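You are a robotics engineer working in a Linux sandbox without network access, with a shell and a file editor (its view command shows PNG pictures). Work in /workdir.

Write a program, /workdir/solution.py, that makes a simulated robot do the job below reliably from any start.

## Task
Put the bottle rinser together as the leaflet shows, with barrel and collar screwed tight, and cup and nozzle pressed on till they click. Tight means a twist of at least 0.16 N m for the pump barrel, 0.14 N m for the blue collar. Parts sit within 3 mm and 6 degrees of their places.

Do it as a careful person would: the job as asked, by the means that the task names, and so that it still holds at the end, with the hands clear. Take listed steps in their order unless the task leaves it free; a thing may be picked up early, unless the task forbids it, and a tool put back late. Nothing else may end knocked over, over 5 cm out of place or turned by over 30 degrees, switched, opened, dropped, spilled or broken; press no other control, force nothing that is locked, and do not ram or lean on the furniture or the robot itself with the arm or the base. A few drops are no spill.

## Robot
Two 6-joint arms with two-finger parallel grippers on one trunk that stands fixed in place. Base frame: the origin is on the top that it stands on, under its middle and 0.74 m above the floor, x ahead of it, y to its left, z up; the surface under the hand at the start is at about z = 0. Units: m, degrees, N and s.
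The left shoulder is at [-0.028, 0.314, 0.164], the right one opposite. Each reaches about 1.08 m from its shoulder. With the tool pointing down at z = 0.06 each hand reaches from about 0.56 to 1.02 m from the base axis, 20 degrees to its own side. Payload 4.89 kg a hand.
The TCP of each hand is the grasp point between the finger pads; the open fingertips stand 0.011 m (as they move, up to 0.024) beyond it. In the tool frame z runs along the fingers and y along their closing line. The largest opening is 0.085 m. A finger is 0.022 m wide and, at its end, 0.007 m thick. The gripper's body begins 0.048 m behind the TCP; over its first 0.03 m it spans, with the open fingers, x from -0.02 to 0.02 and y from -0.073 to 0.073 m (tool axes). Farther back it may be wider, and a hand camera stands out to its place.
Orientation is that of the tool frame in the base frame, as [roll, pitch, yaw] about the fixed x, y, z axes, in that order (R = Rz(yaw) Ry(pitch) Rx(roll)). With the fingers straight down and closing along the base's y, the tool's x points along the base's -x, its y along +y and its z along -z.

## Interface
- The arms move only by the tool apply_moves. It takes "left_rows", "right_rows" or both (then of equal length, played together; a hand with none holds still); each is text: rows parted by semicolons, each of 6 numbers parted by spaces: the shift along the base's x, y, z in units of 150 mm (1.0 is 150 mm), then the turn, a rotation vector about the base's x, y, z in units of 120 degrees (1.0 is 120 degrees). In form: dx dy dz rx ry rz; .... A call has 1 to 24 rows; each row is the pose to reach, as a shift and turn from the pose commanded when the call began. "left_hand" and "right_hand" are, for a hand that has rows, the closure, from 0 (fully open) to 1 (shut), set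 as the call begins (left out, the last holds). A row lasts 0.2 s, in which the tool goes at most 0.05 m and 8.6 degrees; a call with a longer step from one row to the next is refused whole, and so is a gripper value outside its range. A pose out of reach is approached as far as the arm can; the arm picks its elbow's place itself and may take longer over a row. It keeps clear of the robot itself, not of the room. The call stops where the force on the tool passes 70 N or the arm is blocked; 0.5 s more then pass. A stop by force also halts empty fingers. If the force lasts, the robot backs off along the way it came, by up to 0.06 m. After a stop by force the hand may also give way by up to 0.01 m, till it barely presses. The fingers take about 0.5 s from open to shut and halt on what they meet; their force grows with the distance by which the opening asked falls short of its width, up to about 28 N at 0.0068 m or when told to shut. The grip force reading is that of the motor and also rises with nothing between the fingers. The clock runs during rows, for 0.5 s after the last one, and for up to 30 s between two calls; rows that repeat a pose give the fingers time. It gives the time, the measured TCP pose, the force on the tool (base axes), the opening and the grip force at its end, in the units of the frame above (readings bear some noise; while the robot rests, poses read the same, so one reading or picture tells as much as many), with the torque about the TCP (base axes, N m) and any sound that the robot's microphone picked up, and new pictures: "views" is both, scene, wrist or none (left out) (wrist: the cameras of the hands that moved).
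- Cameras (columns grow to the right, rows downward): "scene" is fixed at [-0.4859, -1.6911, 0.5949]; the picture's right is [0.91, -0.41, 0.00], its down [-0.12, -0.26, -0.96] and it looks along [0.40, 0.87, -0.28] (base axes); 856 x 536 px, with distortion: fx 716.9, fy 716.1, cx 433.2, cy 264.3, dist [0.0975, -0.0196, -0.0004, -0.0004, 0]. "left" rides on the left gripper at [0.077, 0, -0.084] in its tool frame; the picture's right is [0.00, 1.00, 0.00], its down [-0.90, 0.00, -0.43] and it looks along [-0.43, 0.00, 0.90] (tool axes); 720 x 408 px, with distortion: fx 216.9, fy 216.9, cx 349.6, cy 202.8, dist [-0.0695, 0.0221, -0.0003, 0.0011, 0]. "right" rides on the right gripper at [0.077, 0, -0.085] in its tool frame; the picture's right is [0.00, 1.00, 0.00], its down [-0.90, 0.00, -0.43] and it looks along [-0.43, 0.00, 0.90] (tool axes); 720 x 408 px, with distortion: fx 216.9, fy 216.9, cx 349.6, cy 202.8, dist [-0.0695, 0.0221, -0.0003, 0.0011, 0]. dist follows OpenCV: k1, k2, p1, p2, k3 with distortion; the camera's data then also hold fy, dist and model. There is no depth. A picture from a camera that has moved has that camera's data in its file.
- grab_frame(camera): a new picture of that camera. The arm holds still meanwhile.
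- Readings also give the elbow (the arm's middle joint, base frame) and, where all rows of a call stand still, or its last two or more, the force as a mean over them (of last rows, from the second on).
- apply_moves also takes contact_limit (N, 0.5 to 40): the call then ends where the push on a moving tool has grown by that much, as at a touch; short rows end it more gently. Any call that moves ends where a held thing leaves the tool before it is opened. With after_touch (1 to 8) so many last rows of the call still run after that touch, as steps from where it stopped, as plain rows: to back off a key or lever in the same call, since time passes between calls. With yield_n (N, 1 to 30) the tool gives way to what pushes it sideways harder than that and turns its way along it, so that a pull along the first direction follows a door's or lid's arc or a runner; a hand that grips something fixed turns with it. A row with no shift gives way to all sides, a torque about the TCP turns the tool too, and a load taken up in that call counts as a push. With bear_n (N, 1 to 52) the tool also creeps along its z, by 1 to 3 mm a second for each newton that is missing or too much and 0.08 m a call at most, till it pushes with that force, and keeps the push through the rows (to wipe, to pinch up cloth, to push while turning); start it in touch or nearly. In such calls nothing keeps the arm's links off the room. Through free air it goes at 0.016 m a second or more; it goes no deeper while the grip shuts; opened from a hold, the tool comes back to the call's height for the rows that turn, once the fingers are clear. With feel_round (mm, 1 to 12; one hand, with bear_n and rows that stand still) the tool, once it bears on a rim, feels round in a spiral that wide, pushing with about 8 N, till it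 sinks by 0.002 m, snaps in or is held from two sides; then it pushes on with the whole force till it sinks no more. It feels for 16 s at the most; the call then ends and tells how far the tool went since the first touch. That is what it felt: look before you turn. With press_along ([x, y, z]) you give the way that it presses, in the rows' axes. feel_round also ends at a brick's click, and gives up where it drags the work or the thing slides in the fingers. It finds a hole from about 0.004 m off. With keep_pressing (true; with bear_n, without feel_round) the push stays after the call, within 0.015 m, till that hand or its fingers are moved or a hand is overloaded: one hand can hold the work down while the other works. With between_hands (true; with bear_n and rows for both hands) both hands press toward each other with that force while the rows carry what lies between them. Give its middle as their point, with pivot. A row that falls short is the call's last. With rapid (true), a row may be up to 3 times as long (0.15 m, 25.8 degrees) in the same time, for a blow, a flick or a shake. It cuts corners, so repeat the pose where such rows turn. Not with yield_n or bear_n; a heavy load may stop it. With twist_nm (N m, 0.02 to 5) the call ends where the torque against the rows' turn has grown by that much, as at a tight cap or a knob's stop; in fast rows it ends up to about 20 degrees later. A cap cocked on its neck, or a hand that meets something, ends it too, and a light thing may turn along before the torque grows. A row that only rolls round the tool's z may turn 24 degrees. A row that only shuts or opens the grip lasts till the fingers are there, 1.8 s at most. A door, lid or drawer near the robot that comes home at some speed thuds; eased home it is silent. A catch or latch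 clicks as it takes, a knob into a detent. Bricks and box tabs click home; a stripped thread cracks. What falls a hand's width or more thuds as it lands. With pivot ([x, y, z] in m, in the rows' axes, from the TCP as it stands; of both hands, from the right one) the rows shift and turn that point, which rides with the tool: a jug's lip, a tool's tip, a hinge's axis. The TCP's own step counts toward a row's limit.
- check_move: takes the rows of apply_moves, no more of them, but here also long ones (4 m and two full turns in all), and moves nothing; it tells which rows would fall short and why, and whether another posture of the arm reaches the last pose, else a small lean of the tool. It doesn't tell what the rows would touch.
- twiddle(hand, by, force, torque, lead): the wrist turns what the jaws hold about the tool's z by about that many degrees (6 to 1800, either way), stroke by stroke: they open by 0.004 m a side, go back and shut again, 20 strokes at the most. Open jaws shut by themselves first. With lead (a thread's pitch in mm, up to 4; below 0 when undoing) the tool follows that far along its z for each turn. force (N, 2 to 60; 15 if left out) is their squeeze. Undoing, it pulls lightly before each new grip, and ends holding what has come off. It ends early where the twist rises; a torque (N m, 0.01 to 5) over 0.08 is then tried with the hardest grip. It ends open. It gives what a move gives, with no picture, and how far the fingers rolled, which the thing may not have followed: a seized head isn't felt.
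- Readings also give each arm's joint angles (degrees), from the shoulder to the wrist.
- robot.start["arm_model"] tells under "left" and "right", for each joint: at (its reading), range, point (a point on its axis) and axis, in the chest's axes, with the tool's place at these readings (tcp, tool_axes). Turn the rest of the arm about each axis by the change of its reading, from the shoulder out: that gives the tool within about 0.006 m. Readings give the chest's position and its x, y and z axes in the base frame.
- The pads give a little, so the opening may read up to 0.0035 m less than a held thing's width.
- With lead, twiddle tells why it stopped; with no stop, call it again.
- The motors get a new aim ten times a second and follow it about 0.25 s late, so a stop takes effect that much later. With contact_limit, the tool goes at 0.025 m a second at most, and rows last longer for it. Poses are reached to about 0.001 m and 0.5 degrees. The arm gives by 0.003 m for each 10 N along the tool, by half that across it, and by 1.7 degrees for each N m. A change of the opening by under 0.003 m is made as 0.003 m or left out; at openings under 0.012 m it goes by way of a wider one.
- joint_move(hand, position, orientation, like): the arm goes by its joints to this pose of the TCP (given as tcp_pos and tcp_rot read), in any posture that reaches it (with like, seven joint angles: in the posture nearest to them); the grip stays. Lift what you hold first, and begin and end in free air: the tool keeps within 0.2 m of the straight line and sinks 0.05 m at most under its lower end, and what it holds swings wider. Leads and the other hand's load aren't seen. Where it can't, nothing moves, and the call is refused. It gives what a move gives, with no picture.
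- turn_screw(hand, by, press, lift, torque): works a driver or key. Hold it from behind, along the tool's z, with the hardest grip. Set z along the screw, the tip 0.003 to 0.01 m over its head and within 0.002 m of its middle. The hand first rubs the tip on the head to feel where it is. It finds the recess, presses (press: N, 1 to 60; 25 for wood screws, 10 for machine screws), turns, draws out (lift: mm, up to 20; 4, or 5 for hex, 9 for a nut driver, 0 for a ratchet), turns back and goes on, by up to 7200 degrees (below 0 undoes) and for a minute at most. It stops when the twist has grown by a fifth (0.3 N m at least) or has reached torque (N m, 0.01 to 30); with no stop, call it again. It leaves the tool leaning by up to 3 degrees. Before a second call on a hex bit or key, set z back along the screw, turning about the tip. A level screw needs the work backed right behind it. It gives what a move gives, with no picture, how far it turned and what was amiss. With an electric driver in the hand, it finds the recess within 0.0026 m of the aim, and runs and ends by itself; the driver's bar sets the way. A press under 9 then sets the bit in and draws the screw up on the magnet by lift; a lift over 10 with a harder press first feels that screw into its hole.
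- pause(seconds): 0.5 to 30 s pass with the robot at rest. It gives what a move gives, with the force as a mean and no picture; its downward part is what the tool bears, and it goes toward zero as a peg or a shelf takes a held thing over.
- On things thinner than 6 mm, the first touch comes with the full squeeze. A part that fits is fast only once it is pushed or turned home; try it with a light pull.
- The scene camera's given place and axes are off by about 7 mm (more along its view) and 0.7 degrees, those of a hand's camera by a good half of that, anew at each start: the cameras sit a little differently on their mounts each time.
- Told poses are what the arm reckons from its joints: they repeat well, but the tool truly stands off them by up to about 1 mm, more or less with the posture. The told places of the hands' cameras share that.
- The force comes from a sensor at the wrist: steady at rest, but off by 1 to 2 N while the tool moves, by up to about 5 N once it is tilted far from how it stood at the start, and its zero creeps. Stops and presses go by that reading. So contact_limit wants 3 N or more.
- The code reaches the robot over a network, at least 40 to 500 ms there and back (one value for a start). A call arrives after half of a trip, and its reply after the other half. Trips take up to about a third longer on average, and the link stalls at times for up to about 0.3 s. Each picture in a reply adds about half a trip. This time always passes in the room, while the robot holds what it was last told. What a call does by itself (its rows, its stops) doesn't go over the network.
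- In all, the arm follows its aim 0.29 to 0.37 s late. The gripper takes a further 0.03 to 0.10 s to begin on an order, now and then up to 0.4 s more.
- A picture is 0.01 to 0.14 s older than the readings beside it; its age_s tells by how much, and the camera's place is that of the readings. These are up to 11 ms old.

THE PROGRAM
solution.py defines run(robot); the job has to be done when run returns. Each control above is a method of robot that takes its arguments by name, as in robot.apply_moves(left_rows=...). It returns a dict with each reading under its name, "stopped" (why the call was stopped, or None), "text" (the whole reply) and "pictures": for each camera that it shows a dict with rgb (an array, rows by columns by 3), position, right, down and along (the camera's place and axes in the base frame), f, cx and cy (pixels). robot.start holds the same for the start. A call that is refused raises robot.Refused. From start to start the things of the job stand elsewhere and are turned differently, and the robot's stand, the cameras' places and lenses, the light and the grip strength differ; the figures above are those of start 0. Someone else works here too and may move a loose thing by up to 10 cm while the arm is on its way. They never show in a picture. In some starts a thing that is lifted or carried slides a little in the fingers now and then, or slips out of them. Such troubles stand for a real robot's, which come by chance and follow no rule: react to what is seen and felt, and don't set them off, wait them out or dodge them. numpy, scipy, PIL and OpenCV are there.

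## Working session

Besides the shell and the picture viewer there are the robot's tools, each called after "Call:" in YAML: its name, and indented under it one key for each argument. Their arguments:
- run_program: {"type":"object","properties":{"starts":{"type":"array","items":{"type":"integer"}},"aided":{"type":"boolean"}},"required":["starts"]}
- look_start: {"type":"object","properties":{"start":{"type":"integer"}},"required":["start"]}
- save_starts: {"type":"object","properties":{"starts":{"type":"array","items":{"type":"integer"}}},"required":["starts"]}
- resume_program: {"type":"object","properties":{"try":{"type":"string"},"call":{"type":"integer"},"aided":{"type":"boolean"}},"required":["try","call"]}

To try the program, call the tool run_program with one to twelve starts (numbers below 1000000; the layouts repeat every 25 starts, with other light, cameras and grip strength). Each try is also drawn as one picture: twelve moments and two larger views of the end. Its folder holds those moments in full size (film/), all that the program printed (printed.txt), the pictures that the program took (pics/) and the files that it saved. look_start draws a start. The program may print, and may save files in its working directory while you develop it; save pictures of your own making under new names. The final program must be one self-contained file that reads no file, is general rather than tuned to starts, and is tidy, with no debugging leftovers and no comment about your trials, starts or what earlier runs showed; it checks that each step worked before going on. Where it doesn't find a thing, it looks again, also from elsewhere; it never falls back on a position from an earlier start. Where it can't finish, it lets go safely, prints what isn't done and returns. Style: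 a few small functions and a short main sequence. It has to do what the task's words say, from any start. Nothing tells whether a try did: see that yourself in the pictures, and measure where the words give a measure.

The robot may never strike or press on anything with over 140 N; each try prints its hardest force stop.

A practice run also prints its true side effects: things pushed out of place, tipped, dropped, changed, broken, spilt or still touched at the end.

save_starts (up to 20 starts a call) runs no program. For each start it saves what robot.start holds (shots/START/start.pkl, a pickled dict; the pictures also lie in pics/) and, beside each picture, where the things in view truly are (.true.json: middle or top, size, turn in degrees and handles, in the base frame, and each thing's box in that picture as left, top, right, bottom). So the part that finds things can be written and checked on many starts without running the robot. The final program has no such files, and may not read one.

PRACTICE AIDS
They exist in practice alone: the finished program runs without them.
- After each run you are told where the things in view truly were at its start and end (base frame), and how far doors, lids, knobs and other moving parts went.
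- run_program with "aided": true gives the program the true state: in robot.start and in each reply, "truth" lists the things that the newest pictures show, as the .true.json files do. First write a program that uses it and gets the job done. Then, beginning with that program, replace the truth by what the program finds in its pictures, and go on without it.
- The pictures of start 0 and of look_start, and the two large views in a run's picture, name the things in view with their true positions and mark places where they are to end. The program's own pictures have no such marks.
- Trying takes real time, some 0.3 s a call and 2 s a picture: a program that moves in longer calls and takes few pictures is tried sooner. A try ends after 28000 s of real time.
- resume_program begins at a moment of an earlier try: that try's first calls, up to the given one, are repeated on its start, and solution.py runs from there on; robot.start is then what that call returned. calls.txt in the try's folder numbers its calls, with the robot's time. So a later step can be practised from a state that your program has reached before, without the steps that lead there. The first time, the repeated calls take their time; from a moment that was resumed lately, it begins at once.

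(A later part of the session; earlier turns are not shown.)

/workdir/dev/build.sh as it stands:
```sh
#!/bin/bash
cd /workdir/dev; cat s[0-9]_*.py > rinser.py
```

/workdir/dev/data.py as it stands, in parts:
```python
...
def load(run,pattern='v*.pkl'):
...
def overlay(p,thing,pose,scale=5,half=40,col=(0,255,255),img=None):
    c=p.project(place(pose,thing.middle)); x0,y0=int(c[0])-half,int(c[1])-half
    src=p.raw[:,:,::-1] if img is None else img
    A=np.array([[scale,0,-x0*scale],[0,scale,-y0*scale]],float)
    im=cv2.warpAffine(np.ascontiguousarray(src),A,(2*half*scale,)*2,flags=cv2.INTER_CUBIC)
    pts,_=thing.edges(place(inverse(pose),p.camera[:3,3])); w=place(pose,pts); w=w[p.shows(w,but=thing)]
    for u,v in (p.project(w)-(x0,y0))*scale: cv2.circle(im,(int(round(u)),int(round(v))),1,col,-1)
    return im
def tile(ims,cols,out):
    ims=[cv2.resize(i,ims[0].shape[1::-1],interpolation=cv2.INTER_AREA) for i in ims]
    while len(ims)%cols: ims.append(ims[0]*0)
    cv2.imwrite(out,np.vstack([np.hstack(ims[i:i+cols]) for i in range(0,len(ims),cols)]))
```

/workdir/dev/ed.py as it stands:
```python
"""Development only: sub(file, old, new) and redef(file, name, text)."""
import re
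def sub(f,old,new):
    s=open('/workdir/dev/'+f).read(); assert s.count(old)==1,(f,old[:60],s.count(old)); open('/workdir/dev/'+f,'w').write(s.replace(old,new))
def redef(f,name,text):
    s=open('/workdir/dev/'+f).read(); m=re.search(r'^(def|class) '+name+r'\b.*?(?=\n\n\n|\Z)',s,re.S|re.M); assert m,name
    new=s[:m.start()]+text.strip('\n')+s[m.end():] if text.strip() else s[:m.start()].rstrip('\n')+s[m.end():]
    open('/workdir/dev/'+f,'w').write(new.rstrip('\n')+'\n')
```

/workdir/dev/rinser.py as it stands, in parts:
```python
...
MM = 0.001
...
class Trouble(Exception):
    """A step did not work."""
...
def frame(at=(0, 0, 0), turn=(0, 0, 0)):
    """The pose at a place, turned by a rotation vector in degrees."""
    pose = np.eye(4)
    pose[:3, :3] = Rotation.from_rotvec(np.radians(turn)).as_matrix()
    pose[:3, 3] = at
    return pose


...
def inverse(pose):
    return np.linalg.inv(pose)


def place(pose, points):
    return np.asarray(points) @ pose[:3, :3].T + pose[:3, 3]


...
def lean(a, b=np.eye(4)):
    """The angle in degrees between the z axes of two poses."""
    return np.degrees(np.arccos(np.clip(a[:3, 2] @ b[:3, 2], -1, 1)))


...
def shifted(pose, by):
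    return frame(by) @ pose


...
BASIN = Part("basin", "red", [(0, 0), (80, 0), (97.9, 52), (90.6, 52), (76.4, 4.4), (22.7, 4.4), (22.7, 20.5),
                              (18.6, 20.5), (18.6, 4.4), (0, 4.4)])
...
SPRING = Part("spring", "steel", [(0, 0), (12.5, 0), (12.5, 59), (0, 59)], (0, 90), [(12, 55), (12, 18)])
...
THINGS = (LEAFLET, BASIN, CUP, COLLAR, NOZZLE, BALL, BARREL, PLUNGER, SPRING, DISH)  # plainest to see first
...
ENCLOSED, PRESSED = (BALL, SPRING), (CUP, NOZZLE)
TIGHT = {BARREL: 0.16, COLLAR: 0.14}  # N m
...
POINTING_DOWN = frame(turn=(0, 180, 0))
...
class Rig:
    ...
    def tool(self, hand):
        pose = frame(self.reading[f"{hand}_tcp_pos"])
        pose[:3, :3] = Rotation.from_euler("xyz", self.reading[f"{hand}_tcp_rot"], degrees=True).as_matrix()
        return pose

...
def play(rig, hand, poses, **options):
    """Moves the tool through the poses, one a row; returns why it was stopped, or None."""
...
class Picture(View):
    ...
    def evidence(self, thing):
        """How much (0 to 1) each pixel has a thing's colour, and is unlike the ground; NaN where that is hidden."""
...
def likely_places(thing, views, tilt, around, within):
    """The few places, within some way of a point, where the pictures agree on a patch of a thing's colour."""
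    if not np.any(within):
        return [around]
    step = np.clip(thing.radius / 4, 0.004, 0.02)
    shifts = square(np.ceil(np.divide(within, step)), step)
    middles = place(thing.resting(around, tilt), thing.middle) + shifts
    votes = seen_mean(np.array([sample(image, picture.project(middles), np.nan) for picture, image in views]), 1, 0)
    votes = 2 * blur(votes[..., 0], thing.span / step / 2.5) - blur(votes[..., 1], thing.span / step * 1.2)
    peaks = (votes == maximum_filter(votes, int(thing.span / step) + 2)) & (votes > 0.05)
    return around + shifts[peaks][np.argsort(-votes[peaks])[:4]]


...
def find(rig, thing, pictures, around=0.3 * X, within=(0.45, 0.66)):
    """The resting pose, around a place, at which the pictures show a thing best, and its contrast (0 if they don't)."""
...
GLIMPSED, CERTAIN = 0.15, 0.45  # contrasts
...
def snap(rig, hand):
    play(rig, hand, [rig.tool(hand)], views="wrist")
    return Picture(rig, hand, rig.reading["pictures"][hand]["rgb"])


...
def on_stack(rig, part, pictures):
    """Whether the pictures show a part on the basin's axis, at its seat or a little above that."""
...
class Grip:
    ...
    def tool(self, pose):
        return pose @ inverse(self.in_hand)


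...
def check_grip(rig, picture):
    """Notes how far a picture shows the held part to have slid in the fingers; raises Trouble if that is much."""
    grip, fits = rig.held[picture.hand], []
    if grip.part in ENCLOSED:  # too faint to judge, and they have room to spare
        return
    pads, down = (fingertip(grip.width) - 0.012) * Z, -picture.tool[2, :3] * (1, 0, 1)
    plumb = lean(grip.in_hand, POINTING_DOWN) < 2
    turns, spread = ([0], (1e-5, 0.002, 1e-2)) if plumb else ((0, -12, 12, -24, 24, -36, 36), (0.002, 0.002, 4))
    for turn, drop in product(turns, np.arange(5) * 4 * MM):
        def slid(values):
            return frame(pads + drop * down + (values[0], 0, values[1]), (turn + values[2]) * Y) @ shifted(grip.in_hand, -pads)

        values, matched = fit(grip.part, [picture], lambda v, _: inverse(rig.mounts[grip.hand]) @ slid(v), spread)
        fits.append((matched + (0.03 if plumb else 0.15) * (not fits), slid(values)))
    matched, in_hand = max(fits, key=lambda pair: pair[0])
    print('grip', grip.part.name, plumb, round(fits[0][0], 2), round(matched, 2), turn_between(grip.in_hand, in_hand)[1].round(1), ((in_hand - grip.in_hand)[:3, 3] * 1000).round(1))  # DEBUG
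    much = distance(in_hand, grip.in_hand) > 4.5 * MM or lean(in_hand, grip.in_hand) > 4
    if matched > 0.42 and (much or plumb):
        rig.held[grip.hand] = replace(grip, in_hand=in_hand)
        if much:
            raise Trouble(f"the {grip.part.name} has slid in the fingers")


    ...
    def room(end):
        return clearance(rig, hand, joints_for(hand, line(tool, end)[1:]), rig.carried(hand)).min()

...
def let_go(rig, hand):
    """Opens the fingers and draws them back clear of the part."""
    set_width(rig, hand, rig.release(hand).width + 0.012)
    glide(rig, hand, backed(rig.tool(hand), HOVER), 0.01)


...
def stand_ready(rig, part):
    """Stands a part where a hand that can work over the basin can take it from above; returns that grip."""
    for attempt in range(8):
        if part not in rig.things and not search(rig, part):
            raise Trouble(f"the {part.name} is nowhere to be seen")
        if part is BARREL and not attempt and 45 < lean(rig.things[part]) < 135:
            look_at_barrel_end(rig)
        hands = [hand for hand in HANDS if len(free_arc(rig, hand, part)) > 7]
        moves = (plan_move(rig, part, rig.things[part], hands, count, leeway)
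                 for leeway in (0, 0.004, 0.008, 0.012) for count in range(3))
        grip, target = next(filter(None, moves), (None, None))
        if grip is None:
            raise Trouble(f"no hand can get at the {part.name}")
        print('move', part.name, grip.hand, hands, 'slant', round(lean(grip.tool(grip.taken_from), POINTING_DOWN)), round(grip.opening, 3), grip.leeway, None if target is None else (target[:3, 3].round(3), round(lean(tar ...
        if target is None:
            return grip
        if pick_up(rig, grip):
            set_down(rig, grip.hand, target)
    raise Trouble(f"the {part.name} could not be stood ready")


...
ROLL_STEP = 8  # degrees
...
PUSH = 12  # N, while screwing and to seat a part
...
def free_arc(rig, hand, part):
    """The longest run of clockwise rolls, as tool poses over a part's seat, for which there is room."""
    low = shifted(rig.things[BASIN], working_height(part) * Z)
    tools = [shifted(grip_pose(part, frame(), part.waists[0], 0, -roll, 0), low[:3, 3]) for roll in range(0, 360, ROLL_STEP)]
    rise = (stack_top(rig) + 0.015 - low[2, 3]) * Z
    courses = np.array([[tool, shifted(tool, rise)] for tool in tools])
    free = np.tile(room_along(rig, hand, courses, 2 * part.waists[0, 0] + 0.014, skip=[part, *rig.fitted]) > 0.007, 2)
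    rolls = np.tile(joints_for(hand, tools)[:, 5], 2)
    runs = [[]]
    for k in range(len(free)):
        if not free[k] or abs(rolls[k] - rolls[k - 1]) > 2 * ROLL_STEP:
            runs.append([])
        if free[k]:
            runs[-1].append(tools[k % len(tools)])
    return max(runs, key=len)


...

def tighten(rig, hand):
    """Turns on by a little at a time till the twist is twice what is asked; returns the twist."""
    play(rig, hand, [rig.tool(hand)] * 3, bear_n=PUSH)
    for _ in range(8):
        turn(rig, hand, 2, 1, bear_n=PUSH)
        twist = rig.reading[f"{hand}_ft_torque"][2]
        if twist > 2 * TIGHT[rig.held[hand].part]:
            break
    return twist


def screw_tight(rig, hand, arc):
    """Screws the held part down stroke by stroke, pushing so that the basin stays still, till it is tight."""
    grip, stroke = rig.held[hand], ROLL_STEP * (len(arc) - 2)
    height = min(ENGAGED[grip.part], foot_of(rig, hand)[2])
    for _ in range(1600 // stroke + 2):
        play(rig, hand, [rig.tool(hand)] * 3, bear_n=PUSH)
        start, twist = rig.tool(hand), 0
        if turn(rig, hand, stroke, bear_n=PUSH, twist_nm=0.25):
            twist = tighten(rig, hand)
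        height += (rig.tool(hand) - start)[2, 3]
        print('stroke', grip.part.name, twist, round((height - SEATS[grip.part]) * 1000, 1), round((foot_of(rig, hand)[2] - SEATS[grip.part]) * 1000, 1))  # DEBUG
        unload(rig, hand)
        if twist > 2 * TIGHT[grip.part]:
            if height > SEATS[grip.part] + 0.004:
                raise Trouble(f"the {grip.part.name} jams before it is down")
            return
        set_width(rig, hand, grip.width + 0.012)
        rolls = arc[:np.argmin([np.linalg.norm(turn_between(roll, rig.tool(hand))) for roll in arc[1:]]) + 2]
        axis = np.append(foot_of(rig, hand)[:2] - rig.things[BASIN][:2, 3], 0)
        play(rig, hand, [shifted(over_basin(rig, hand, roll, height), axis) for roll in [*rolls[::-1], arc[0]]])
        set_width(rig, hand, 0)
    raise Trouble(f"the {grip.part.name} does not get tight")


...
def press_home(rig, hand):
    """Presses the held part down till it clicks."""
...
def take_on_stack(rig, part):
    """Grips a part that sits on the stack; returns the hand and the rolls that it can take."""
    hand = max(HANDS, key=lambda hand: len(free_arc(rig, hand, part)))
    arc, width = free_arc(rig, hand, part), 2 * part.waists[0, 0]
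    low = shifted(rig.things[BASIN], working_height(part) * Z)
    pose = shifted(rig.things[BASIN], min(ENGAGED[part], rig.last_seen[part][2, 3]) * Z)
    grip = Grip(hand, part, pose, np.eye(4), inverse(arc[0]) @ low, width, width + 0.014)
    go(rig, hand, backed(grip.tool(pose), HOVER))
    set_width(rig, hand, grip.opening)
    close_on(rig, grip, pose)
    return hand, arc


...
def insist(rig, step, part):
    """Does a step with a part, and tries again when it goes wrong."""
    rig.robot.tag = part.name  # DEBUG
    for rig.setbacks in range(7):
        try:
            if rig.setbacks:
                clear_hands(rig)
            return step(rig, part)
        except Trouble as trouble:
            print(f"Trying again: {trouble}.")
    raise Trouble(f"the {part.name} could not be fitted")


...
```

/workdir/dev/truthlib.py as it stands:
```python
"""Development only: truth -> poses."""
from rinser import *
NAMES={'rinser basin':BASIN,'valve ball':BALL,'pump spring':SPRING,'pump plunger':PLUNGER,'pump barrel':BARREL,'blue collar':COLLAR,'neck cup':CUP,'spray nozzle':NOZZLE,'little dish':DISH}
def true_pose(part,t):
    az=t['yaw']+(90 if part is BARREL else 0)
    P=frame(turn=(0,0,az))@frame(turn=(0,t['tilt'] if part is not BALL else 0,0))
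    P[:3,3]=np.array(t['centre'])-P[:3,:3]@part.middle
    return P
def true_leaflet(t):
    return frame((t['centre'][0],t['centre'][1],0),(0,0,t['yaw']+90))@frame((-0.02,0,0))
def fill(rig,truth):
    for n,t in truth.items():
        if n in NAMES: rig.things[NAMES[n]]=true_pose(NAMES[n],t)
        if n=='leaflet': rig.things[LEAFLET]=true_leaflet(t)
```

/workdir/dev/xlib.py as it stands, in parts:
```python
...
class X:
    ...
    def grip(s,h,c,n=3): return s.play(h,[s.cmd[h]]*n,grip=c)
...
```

View /tmp/o.png

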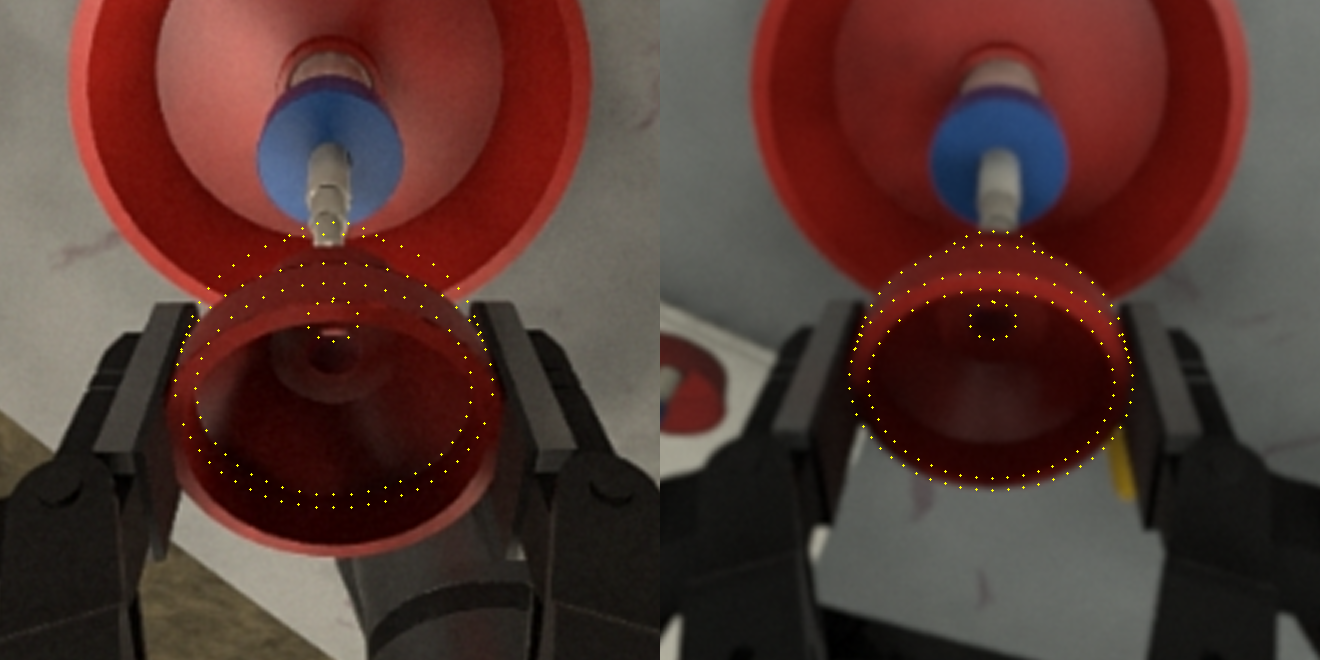

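```bash
cd /workdir/dev; export OMP_NUM_THREADS=1; cat > /tmp/v3.py <<'EOF'
import sys,glob,pickle,os; sys.path.insert(0,'/workdir/dev')
from truthlib import *
from rinser import *
N={v.name:k for k,v in NAMES.items()}; P={t.name:t for t in THINGS}
n=0
for d in sorted(glob.glob('/workdir/runs/01[459]_*')+glob.glob('/workdir/runs/02[12]_*')):
    for f in sorted(glob.glob(d+'/v*.pkl')):
        if f.endswith('_.pkl'): continue
        r=pickle.load(open(f,'rb')); st=r.get('state')
        if not st or r['cam'] not in st['held']: continue
        name,ih,w=st['held'][r['cam']]; t=(r.get('fresh') or {}).get(N[name])
        if not t: continue
        h=r['cam']; T=frame(r['read'][h+'_tcp_pos']); T[:3,:3]=Rotation.from_euler('xyz',r['read'][h+'_tcp_rot'],degrees=True).as_matrix()
        off=(place(inverse(T),t['centre'])-place(ih,P[name].middle))*1000; n+=1
        tl=lean(T@ih)
        if np.linalg.norm(off)>3 or abs(tl-t.get('tilt',0))>4 and name!='ball': print(os.path.basename(d),os.path.basename(f)[:4],name,'hand lean',round(lean(T,POINTING_DOWN)),'off',off.round(1),'tilt',round(tl),t.get('tilt',0))
print(n)
EOF
python /tmp/v3.py
```

```text
014_start51 v026 nozzle hand lean 61 off [ 0.7 -0.4  5.4] tilt 0 17
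014_start60 v030 barrel hand lean 45 off [-9.6  0.1 -9.3] tilt 90 90
014_start60 v031 barrel hand lean 45 off [-10.1   0.2  -9.7] tilt 0 180
014_start62 v031 barrel hand lean 57 off [-0.4  0.9  0.5] tilt 0 180
014_start64 v026 nozzle hand lean 50 off [  0.5 -13.9 164.2] tilt 56 95
014_start64 v032 nozzle hand lean 58 off [-143.9   53.8   94.7] tilt 12 95
014_start64 v056 ball hand lean 0 off [-1.1  0.3 -3.5] tilt 0 41
015_start56 v032 barrel hand lean 45 off [-0.7  0.   0.3] tilt 0 180
015_start58 v032 barrel hand lean 57 off [-16.3   1.2  18.7] tilt 0 40
015_start58 v033 barrel hand lean 39 off [-10.3   0.4  10.8] tilt 0 22
015_start58 v045 barrel hand lean 0 off [-0.1 -0.3  5. ] tilt 0 0
015_start58 v046 barrel hand lean 0 off [0.1 0.3 4.9] tilt 0 1
015_start58 v047 barrel hand lean 0 off [0.3 0.3 3.3] tilt 0 0
015_start59 v051 spring hand lean 9 off [-1.9 -0.1 -1.2] tilt 0 9
015_start59 v055 spring hand lean 0 off [ 0.6 -0.2  3. ] tilt 0 0
015_start61 v025 nozzle hand lean 45 off [ 1.8 -0.  -0.7] tilt 94 88
019_start69 v030 barrel hand lean 57 off [ 3.9  0.5 -2.4] tilt 0 1
019_start69 v088 plunger hand lean 0 off [ 0.3  0.2 34.8] tilt 0 1
019_start70 v030 barrel hand lean 57 off [-6.8  0.2  9.6] tilt 0 18
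019_start74 v042 barrel hand lean 57 off [-5.  -0.4  2.3] tilt 0 2
019_start74 v153 plunger hand lean 0 off [-0.6  0.2 35.1] tilt 0 0
019_start75 v033 nozzle hand lean 45 off [ 0.9  6.1 -2.4] tilt 94 94
019_start75 v037 nozzle hand lean 61 off [-3.3  0.1  1.6] tilt 0 2
019_start75 v150 plunger hand lean 0 off [ 0.5  0.1 34.4] tilt 0 0
019_start76 v042 barrel hand lean 57 off [ 7.8 -0.4 -4. ] tilt 0 0
019_start76 v086 plunger hand lean 1 off [-0.5  0.6 32.4] tilt 0 2
019_start76 v087 plunger hand lean 0 off [-1.   0.1 15.7] tilt 0 1
019_start76 v088 plunger hand lean 0 off [-1.5  0.4  3.4] tilt 0 1
019_start77 v035 barrel hand lean 0 off [0.4 0.7 6.2] tilt 0 0
019_start79 v025 nozzle hand lean 61 off [-1.7  1.  -4.3] tilt 0 0
019_start79 v026 nozzle hand lean 56 off [-0.8  0.4 -3.6] tilt 0 4
019_start79 v027 nozzle hand lean 31 off [ 4.5 -1.2 -5.5] tilt 94 91
019_start79 v031 nozzle hand lean 61 off [-0.4  0.9 -3.1] tilt 0 2
019_start79 v208 plunger hand lean 0 off [ 3.3  0.  34.4] tilt 0 6
021_start81 v044 barrel hand lean 1 off [ 0.7 -0.1  3.3] tilt 0 1
021_start82 v034 barrel hand lean 57 off [ 6.2 -0.4 -4. ] tilt 0 1
021_start84 v026 nozzle hand lean 52 off [-2.9 -0.3  2.5] tilt 94 87
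021_start86 v025 nozzle hand lean 45 off [ 1.   0.1 -0.3] tilt 94 90
021_start90 v039 barrel hand lean 57 off [-0.   0.9  0.1] tilt 0 180
021_start91 v046 spring hand lean 56 off [ 0.1 -0.3  0.5] tilt 0 180
021_start91 v060 spring hand lean 0 off [-0.3  0.4 -0.6] tilt 0 180
022_start100 v031 nozzle hand lean 45 off [ 0.7  5.8 -0.9] tilt 94 96
022_start103 v029 nozzle hand lean 62 off [-4.7 -0.5  2.4] tilt 0 0
022_start92 v038 barrel hand lean 57 off [ 5.  -0.8  4.3] tilt 0 0
022_start94 v025 nozzle hand lean 50 off [1.9 0.7 3.2] tilt 0 0
022_start94 v051 plunger hand lean 0 off [1.  0.9 5.3] tilt 0 0
022_start96 v060 cup hand lean 0 off [ -0.2   0.5 -10.1] tilt 0 0
022_start99 v034 barrel hand lean 57 off [ 3.3 -0.1  2.3] tilt 0 1
550
```

```bash
cd /workdir/dev; export OMP_NUM_THREADS=1; cat > /tmp/v4.py <<'EOF'
import sys; sys.path.insert(0,'/workdir/dev')
from data import *
from rinser import *
ims=[]
for run in ('022_start94','022_start99','022_start103'):
    rig,pics=load(run,'v*spring*')
    p=pics[-1]; rig=p.rig
    pose,score=find(rig,SPRING,[p],rig.things[BASIN][:3,3],0.13)
    print(run,p.file,score,(place(pose,SPRING.middle)-rig.things[BASIN][:3,3]).round(3),lean(pose))
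    ims.append(overlay(p,SPRING,pose,scale=2,half=130))
    e=p.evidence(SPRING)[...,0]; e=np.where(np.isnan(e),.3,e)
    ims.append(overlay(p,SPRING,pose,scale=2,half=130,img=np.dstack([e*255]*3).astype(np.uint8)))
tile(ims[::2]+ims[1::2],3,'/tmp/o.png')
EOF
python /tmp/v4.py
```

```text
022_start94 /workdir/runs/022_start94/v048_r_spring.pkl 0.4537019953604673 [ 0.101 -0.073  0.03 ] 0.0
022_start99 /workdir/runs/022_start99/v047_l_spring.pkl 0.3745836766795603 [ 0.019 -0.107  0.03 ] 0.0
022_start103 /workdir/runs/022_start103/v053_r_spring.pkl 0.33567780260204305 [-0.002 -0.115  0.03 ] 0.0
```

View /tmp/o.png

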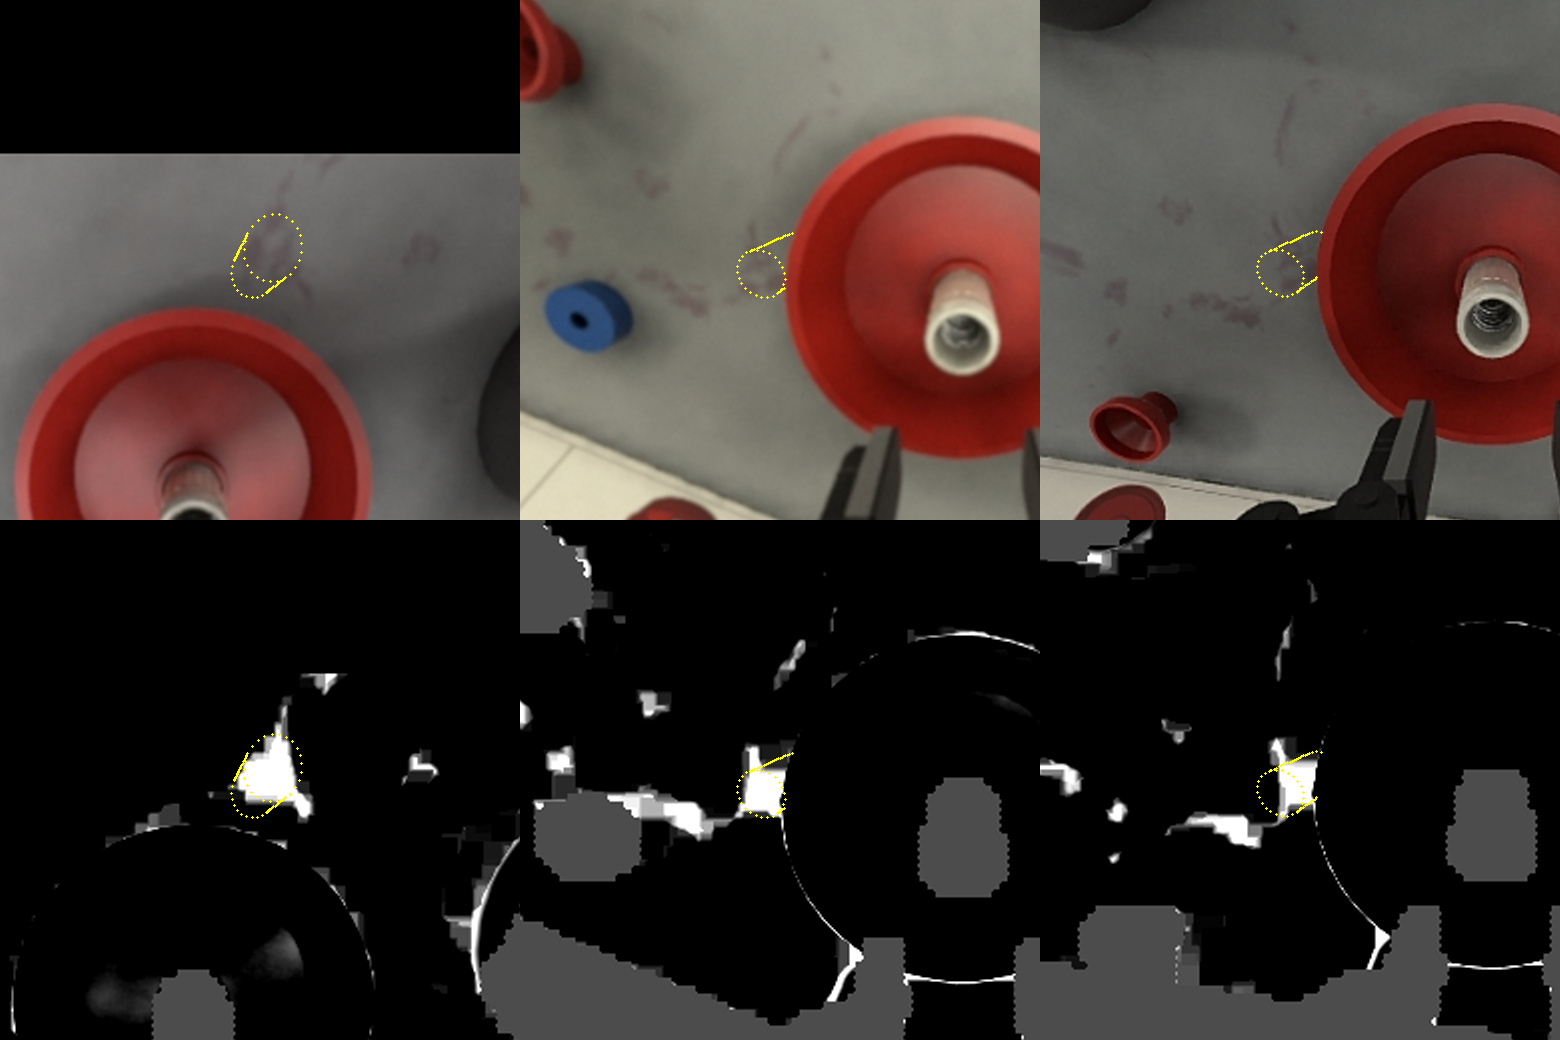

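```bash
cd /workdir/dev; export OMP_NUM_THREADS=1; cat > /tmp/e2.py <<'EOF'
import sys; sys.path.insert(0,'/workdir/dev')
from ed import *
redef('s8_job.py','tighten','''
def tighten(rig, hand):
    """Turns on by a little at a time till the twist is twice what is asked; returns the greatest twist."""
    twists = []
    play(rig, hand, [rig.tool(hand)] * 3, bear_n=PUSH)
    while len(twists) < 8 and max(twists, default=0) < 2 * TIGHT[rig.held[hand].part]:
        turn(rig, hand, 2, 1, bear_n=PUSH)
        twists.append(rig.reading[f"{hand}_ft_torque"][2])
    return max(twists)
''')
sub('s8_job.py','if twist > 2 * TIGHT[grip.part]:','if twist > 1.5 * TIGHT[grip.part]:')
sub('s7_handling.py','''    turns, spread = ([0], (1e-5, 0.002, 1e-2)) if plumb else ((0, -12, 12, -24, 24, -36, 36), (0.002, 0.002, 4))
    for turn, drop in product(turns, np.arange(5) * 4 * MM):
        def slid(values):
            return frame(pads + drop * down + (values[0], 0, values[1]), (turn + values[2]) * Y) @ shifted(grip.in_hand, -pads)
''','''    turns, spread = ([0], (1e-5, 0.002, 1e-2)) if plumb else ((0, -12, 12, -24, 24, -36, 36), (0.002, 0.002, 4))
    for turn, drop in product(turns, (0, 4, 8, 12, 16, -4, -8, -12)[:8 if plumb else 5]):
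        def slid(values):
            slide = frame(pads + drop * MM * down + (values[0], 0, values[1]), (turn + values[2]) * Y)
            return slide @ shifted(grip.in_hand, -pads)
''')
EOF
python /tmp/e2.py; ./build.sh; cat > t_plumb.py <<'EOF'
import sys,glob,io,contextlib; sys.path.insert(0,'/workdir/dev')
from data import *
from rinser import *
N={v.name:k for k,v in NAMES.items()}
i,n=map(int,sys.argv[1:3]); cnt=0; worst={}
for d in sorted(glob.glob('/workdir/runs/01[459]_*')+glob.glob('/workdir/runs/02[12]_*'))[i::n]:
    rig,pics=load(d,'v*_[lr]_[a-z]*.pkl'); prev=None
    for p in pics:
        rig=p.rig
        if prev is not None and prev in ENCLOSED and not rig.held and prev not in rig.things and np.linalg.norm((p.tool-rig.things[BASIN])[:2,3])<.01:
            s=find(rig,prev,[p],rig.things[BASIN][:3,3],0.06)[1]; worst.setdefault(prev.name,[]).append(round(float(s),2))
        prev=rig.held[p.hand].part if p.hand in rig.held else None
        if prev is None or prev in ENCLOSED: continue
        g=rig.held[p.hand]; t=(p.fresh or {}).get(N[g.part.name])
        if lean(g.in_hand,POINTING_DOWN)>=2 or not t: continue
        off=(place(inverse(p.tool),t['centre'])-place(g.in_hand,g.part.middle))[2]*1000; cnt+=1
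        with contextlib.redirect_stdout(io.StringIO()) as b:
            try: check_grip(rig,p)
            except Trouble: pass
        got=(rig.held[p.hand].in_hand-g.in_hand)[2,3]*1000
        if abs(got-off)>2.5 or abs(off)>4: print(os.path.basename(d),os.path.basename(p.file),round(off,1),round(got,1),b.getvalue().strip()[:40])
print(cnt,{k:sorted(v)[-4:]+[len(v)] for k,v in worst.items()})
EOF
(python t_plumb.py 0 2 > /tmp/a.txt 2>&1 & python t_plumb.py 1 2 > /tmp/b.txt 2>&1; wait); cat /tmp/a.txt /tmp/b.txt
```

```text
019_start74 v153_r_plunger.pkl 35.1 0.0 grip plunger True 0.24 0.33 0.0 [ 0.   0
019_start76 v086_l_plunger.pkl 32.4 17.1 grip plunger True 0.25 0.54 0.0 [ 0.1  0
019_start76 v087_l_plunger.pkl 15.7 12.4 grip plunger True 0.58 0.65 -0.0 [-0.   
019_start76 v088_l_plunger.pkl 3.4 -0.4 grip plunger True 0.68 0.68 -0.0 [-0.   
022_start94 v051_r_plunger.pkl 5.3 5.4 grip plunger True 0.43 0.48 0.0 [0.  0. 
138 {'ball': [0.06, 0.06, 0.08, 0.11, 17], 'spring': [0.06, 0.1, 0.11, 0.11, 14]}
015_start58 v045_r_barrel.pkl 5.0 4.2 grip barrel True 0.52 0.52 -0.0 [-0.   0
015_start58 v046_r_barrel.pkl 4.9 4.8 grip barrel True 0.51 0.53 -0.0 [-0.   0
019_start69 v088_r_plunger.pkl 34.8 0.0 grip plunger True 0.28 0.3 0.0 [ 0.   0.
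019_start75 v150_l_plunger.pkl 34.4 0.0 grip plunger True 0.3 0.36 0.0 [-0.  -0.
019_start77 v035_r_barrel.pkl 6.2 6.4 grip barrel True 0.42 0.54 -0.0 [-0.   0
019_start79 v208_l_plunger.pkl 34.4 0.0 grip plunger True 0.21 0.3 0.0 [ 0.1 -0.
022_start96 v060_l_cup.pkl -10.1 -10.0 grip cup True 0.35 0.6 -0.0 [  0.   0. -
126 {'ball': [0.02, 0.04, 0.08, 0.09, 16], 'spring': [0.05, 0.06, 0.07, 0.09, 14]}
```

```bash
cd /workdir/dev; export OMP_NUM_THREADS=1; cat > /tmp/e3.py <<'EOF'
import sys; sys.path.insert(0,'/workdir/dev')
from ed import *
redef('s8_job.py','fasten','''
def has_stayed(rig, part, pictures):
    """Whether the pictures show a part on the stack or, if it belongs inside the barrel, not beside that."""
    if part in ENCLOSED:
        return find(rig, part, pictures, rig.things[BASIN][:3, 3], 0.06)[1] < CERTAIN
    return on_stack(rig, part, pictures)


def fasten(rig, hand, arc):
    """Screws or presses the held part home if it needs that, lets go, and looks whether it has stayed."""
    part = rig.held[hand].part
    try:
        if part in TIGHT:
            screw_tight(rig, hand, arc)
        elif part in PRESSED:
            press_home(rig, hand)
    finally:
        if hand in rig.held:
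            let_go(rig, hand)
    if not has_stayed(rig, part, [snap(rig, hand)]):
        raise Trouble(f"the {part.name} has not stayed in its place")
''')
sub('s8_job.py','''    return max(runs, key=len)
''','''    return max((run for run in runs if len(run) * ROLL_STEP > 60), key=len, default=[])
''')
sub('s8_job.py','"""The longest run of clockwise rolls, as tool poses over a part\'s seat, for which there is room."""','"""The longest run of clockwise rolls with room over a part\'s seat, as tool poses; empty if too short to work in."""')
sub('s7_handling.py','if len(free_arc(rig, hand, part)) > 7]','if free_arc(rig, hand, part)]')
sub('s8_job.py','''    arc, width = free_arc(rig, hand, part), 2 * part.waists[0, 0]
''','''    arc, width = free_arc(rig, hand, part), 2 * part.waists[0, 0]
    if not arc:
        raise Trouble("no hand has room over the basin")
''')
sub('s5_pictures.py','if not np.any(within):','if not views or not np.any(within):')
sub('s8_job.py','''    for rig.setbacks in range(7):
        try:
            if rig.setbacks:
''','''    for attempt in range(7):
        rig.setbacks = attempt
        try:
            if attempt:
''')
EOF
python /tmp/e3.py; ./build.sh; cat > final.py <<'EOF'
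"""Development only: writes the self-contained program and checks it for leftovers."""
import ast,re,sys,collections,builtins
src=open('/workdir/dev/rinser.py').read()
out=''.join(l for l in src.splitlines(True) if '# DEBUG' not in l)
tree=ast.parse(out); open(sys.argv[1] if len(sys.argv)>1 else '/workdir/dev/final_solution.py','w').write(out)
loads=collections.Counter(n.id for n in ast.walk(tree) if isinstance(n,ast.Name) and isinstance(n.ctx,ast.Load))
loads.update(n.attr for n in ast.walk(tree) if isinstance(n,ast.Attribute) and isinstance(n.ctx,ast.Load))
for n in ast.walk(tree):
    names=[]
    if isinstance(n,(ast.FunctionDef,ast.ClassDef)): names=[n.name]
    if isinstance(n,(ast.Import,ast.ImportFrom)): names=[a.asname or a.name for a in n.names]
    if isinstance(n,ast.Name) and isinstance(n.ctx,ast.Store): names=[n.id]
    if isinstance(n,ast.Attribute) and isinstance(n.ctx,ast.Store): names=[n.attr]
    for k in names:
        if not loads[k] and k not in('run','_','__init__'): print('unused',k,n.lineno)
for f in ast.walk(tree):
    if isinstance(f,ast.FunctionDef):
        used={n.id for n in ast.walk(f) if isinstance(n,ast.Name) and isinstance(n.ctx,ast.Load)}
        st={n.id for n in ast.walk(f) if isinstance(n,ast.Name) and isinstance(n.ctx,ast.Store)}|{a.arg for a in f.args.args}
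        if st-used-{'_','self'}: print('unused local',f.name,st-used-{'_','self'})
        if f.end_lineno-f.lineno>28: print('long',f.name,f.end_lineno-f.lineno)
L=out.splitlines(); print(len(L),'lines;',sum(len(l)>120 for l in L),'over 120;', sum(isinstance(n,ast.FunctionDef) for n in ast.walk(tree)),'functions')
for i,l in enumerate(L):
    if len(l)>120: print(i+1,len(l),l.strip()[:60])
EOF
python final.py
```

```text
long fit 34
unused local edges {'eye'}
unused local bearings {'tilt'}
1618 lines; 16 over 120; 163 functions
222 121 BARREL = Part("barrel", "white", [(0, 0.3), (16.7, 0.3), (17
228 129 COLLAR = Part("collar", "blue", [(17.5, 0), (22.8, 0), (22.8
229 124 CUP = Part("cup", "red", [(5, 0), (14.2, 0), (14.2, 14), (25
231 124 NOZZLE = Part("nozzle", "yellow", [(4, 0), (9.3, 0), (9.3, 1
353 122 self.told_mounts = {hand: inverse(self.tool(hand)) @ camera_
422 122 gaps = np.minimum.reduce([gaps, np.maximum(0.25 + z / 2 - x,
644 126 flat = flat * (1 + square * (k1 + square * (k2 + square * k3
718 124 return 200 * np.sqrt(cv2.morphologyEx(grain, cv2.MORPH_CLOSE
867 121 scores = np.array([contrast(thing, views, thing.resting(at, 
907 122 SURVEY = [(0.4, -0.22, 0), (0.3, -0.05, -90), (0.33, -0.25, 
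969 122 values, matched = fit(BASIN, pictures, model, [0.004] * 3 + 
1156 123 """Yields the merit and the grip for each way to close on a 
1213 124 return next(((grip, None) for grip in grips(rig, part, pose,
1214 127 tilts = [0] if set_down_count == 1 else sorted({90, *part.ti
1391 125 tools = [shifted(grip_pose(part, frame(), part.waists[0], 0,
1443 122 touched = glide(rig, hand, shifted(rig.tool(hand), (lowest -
```

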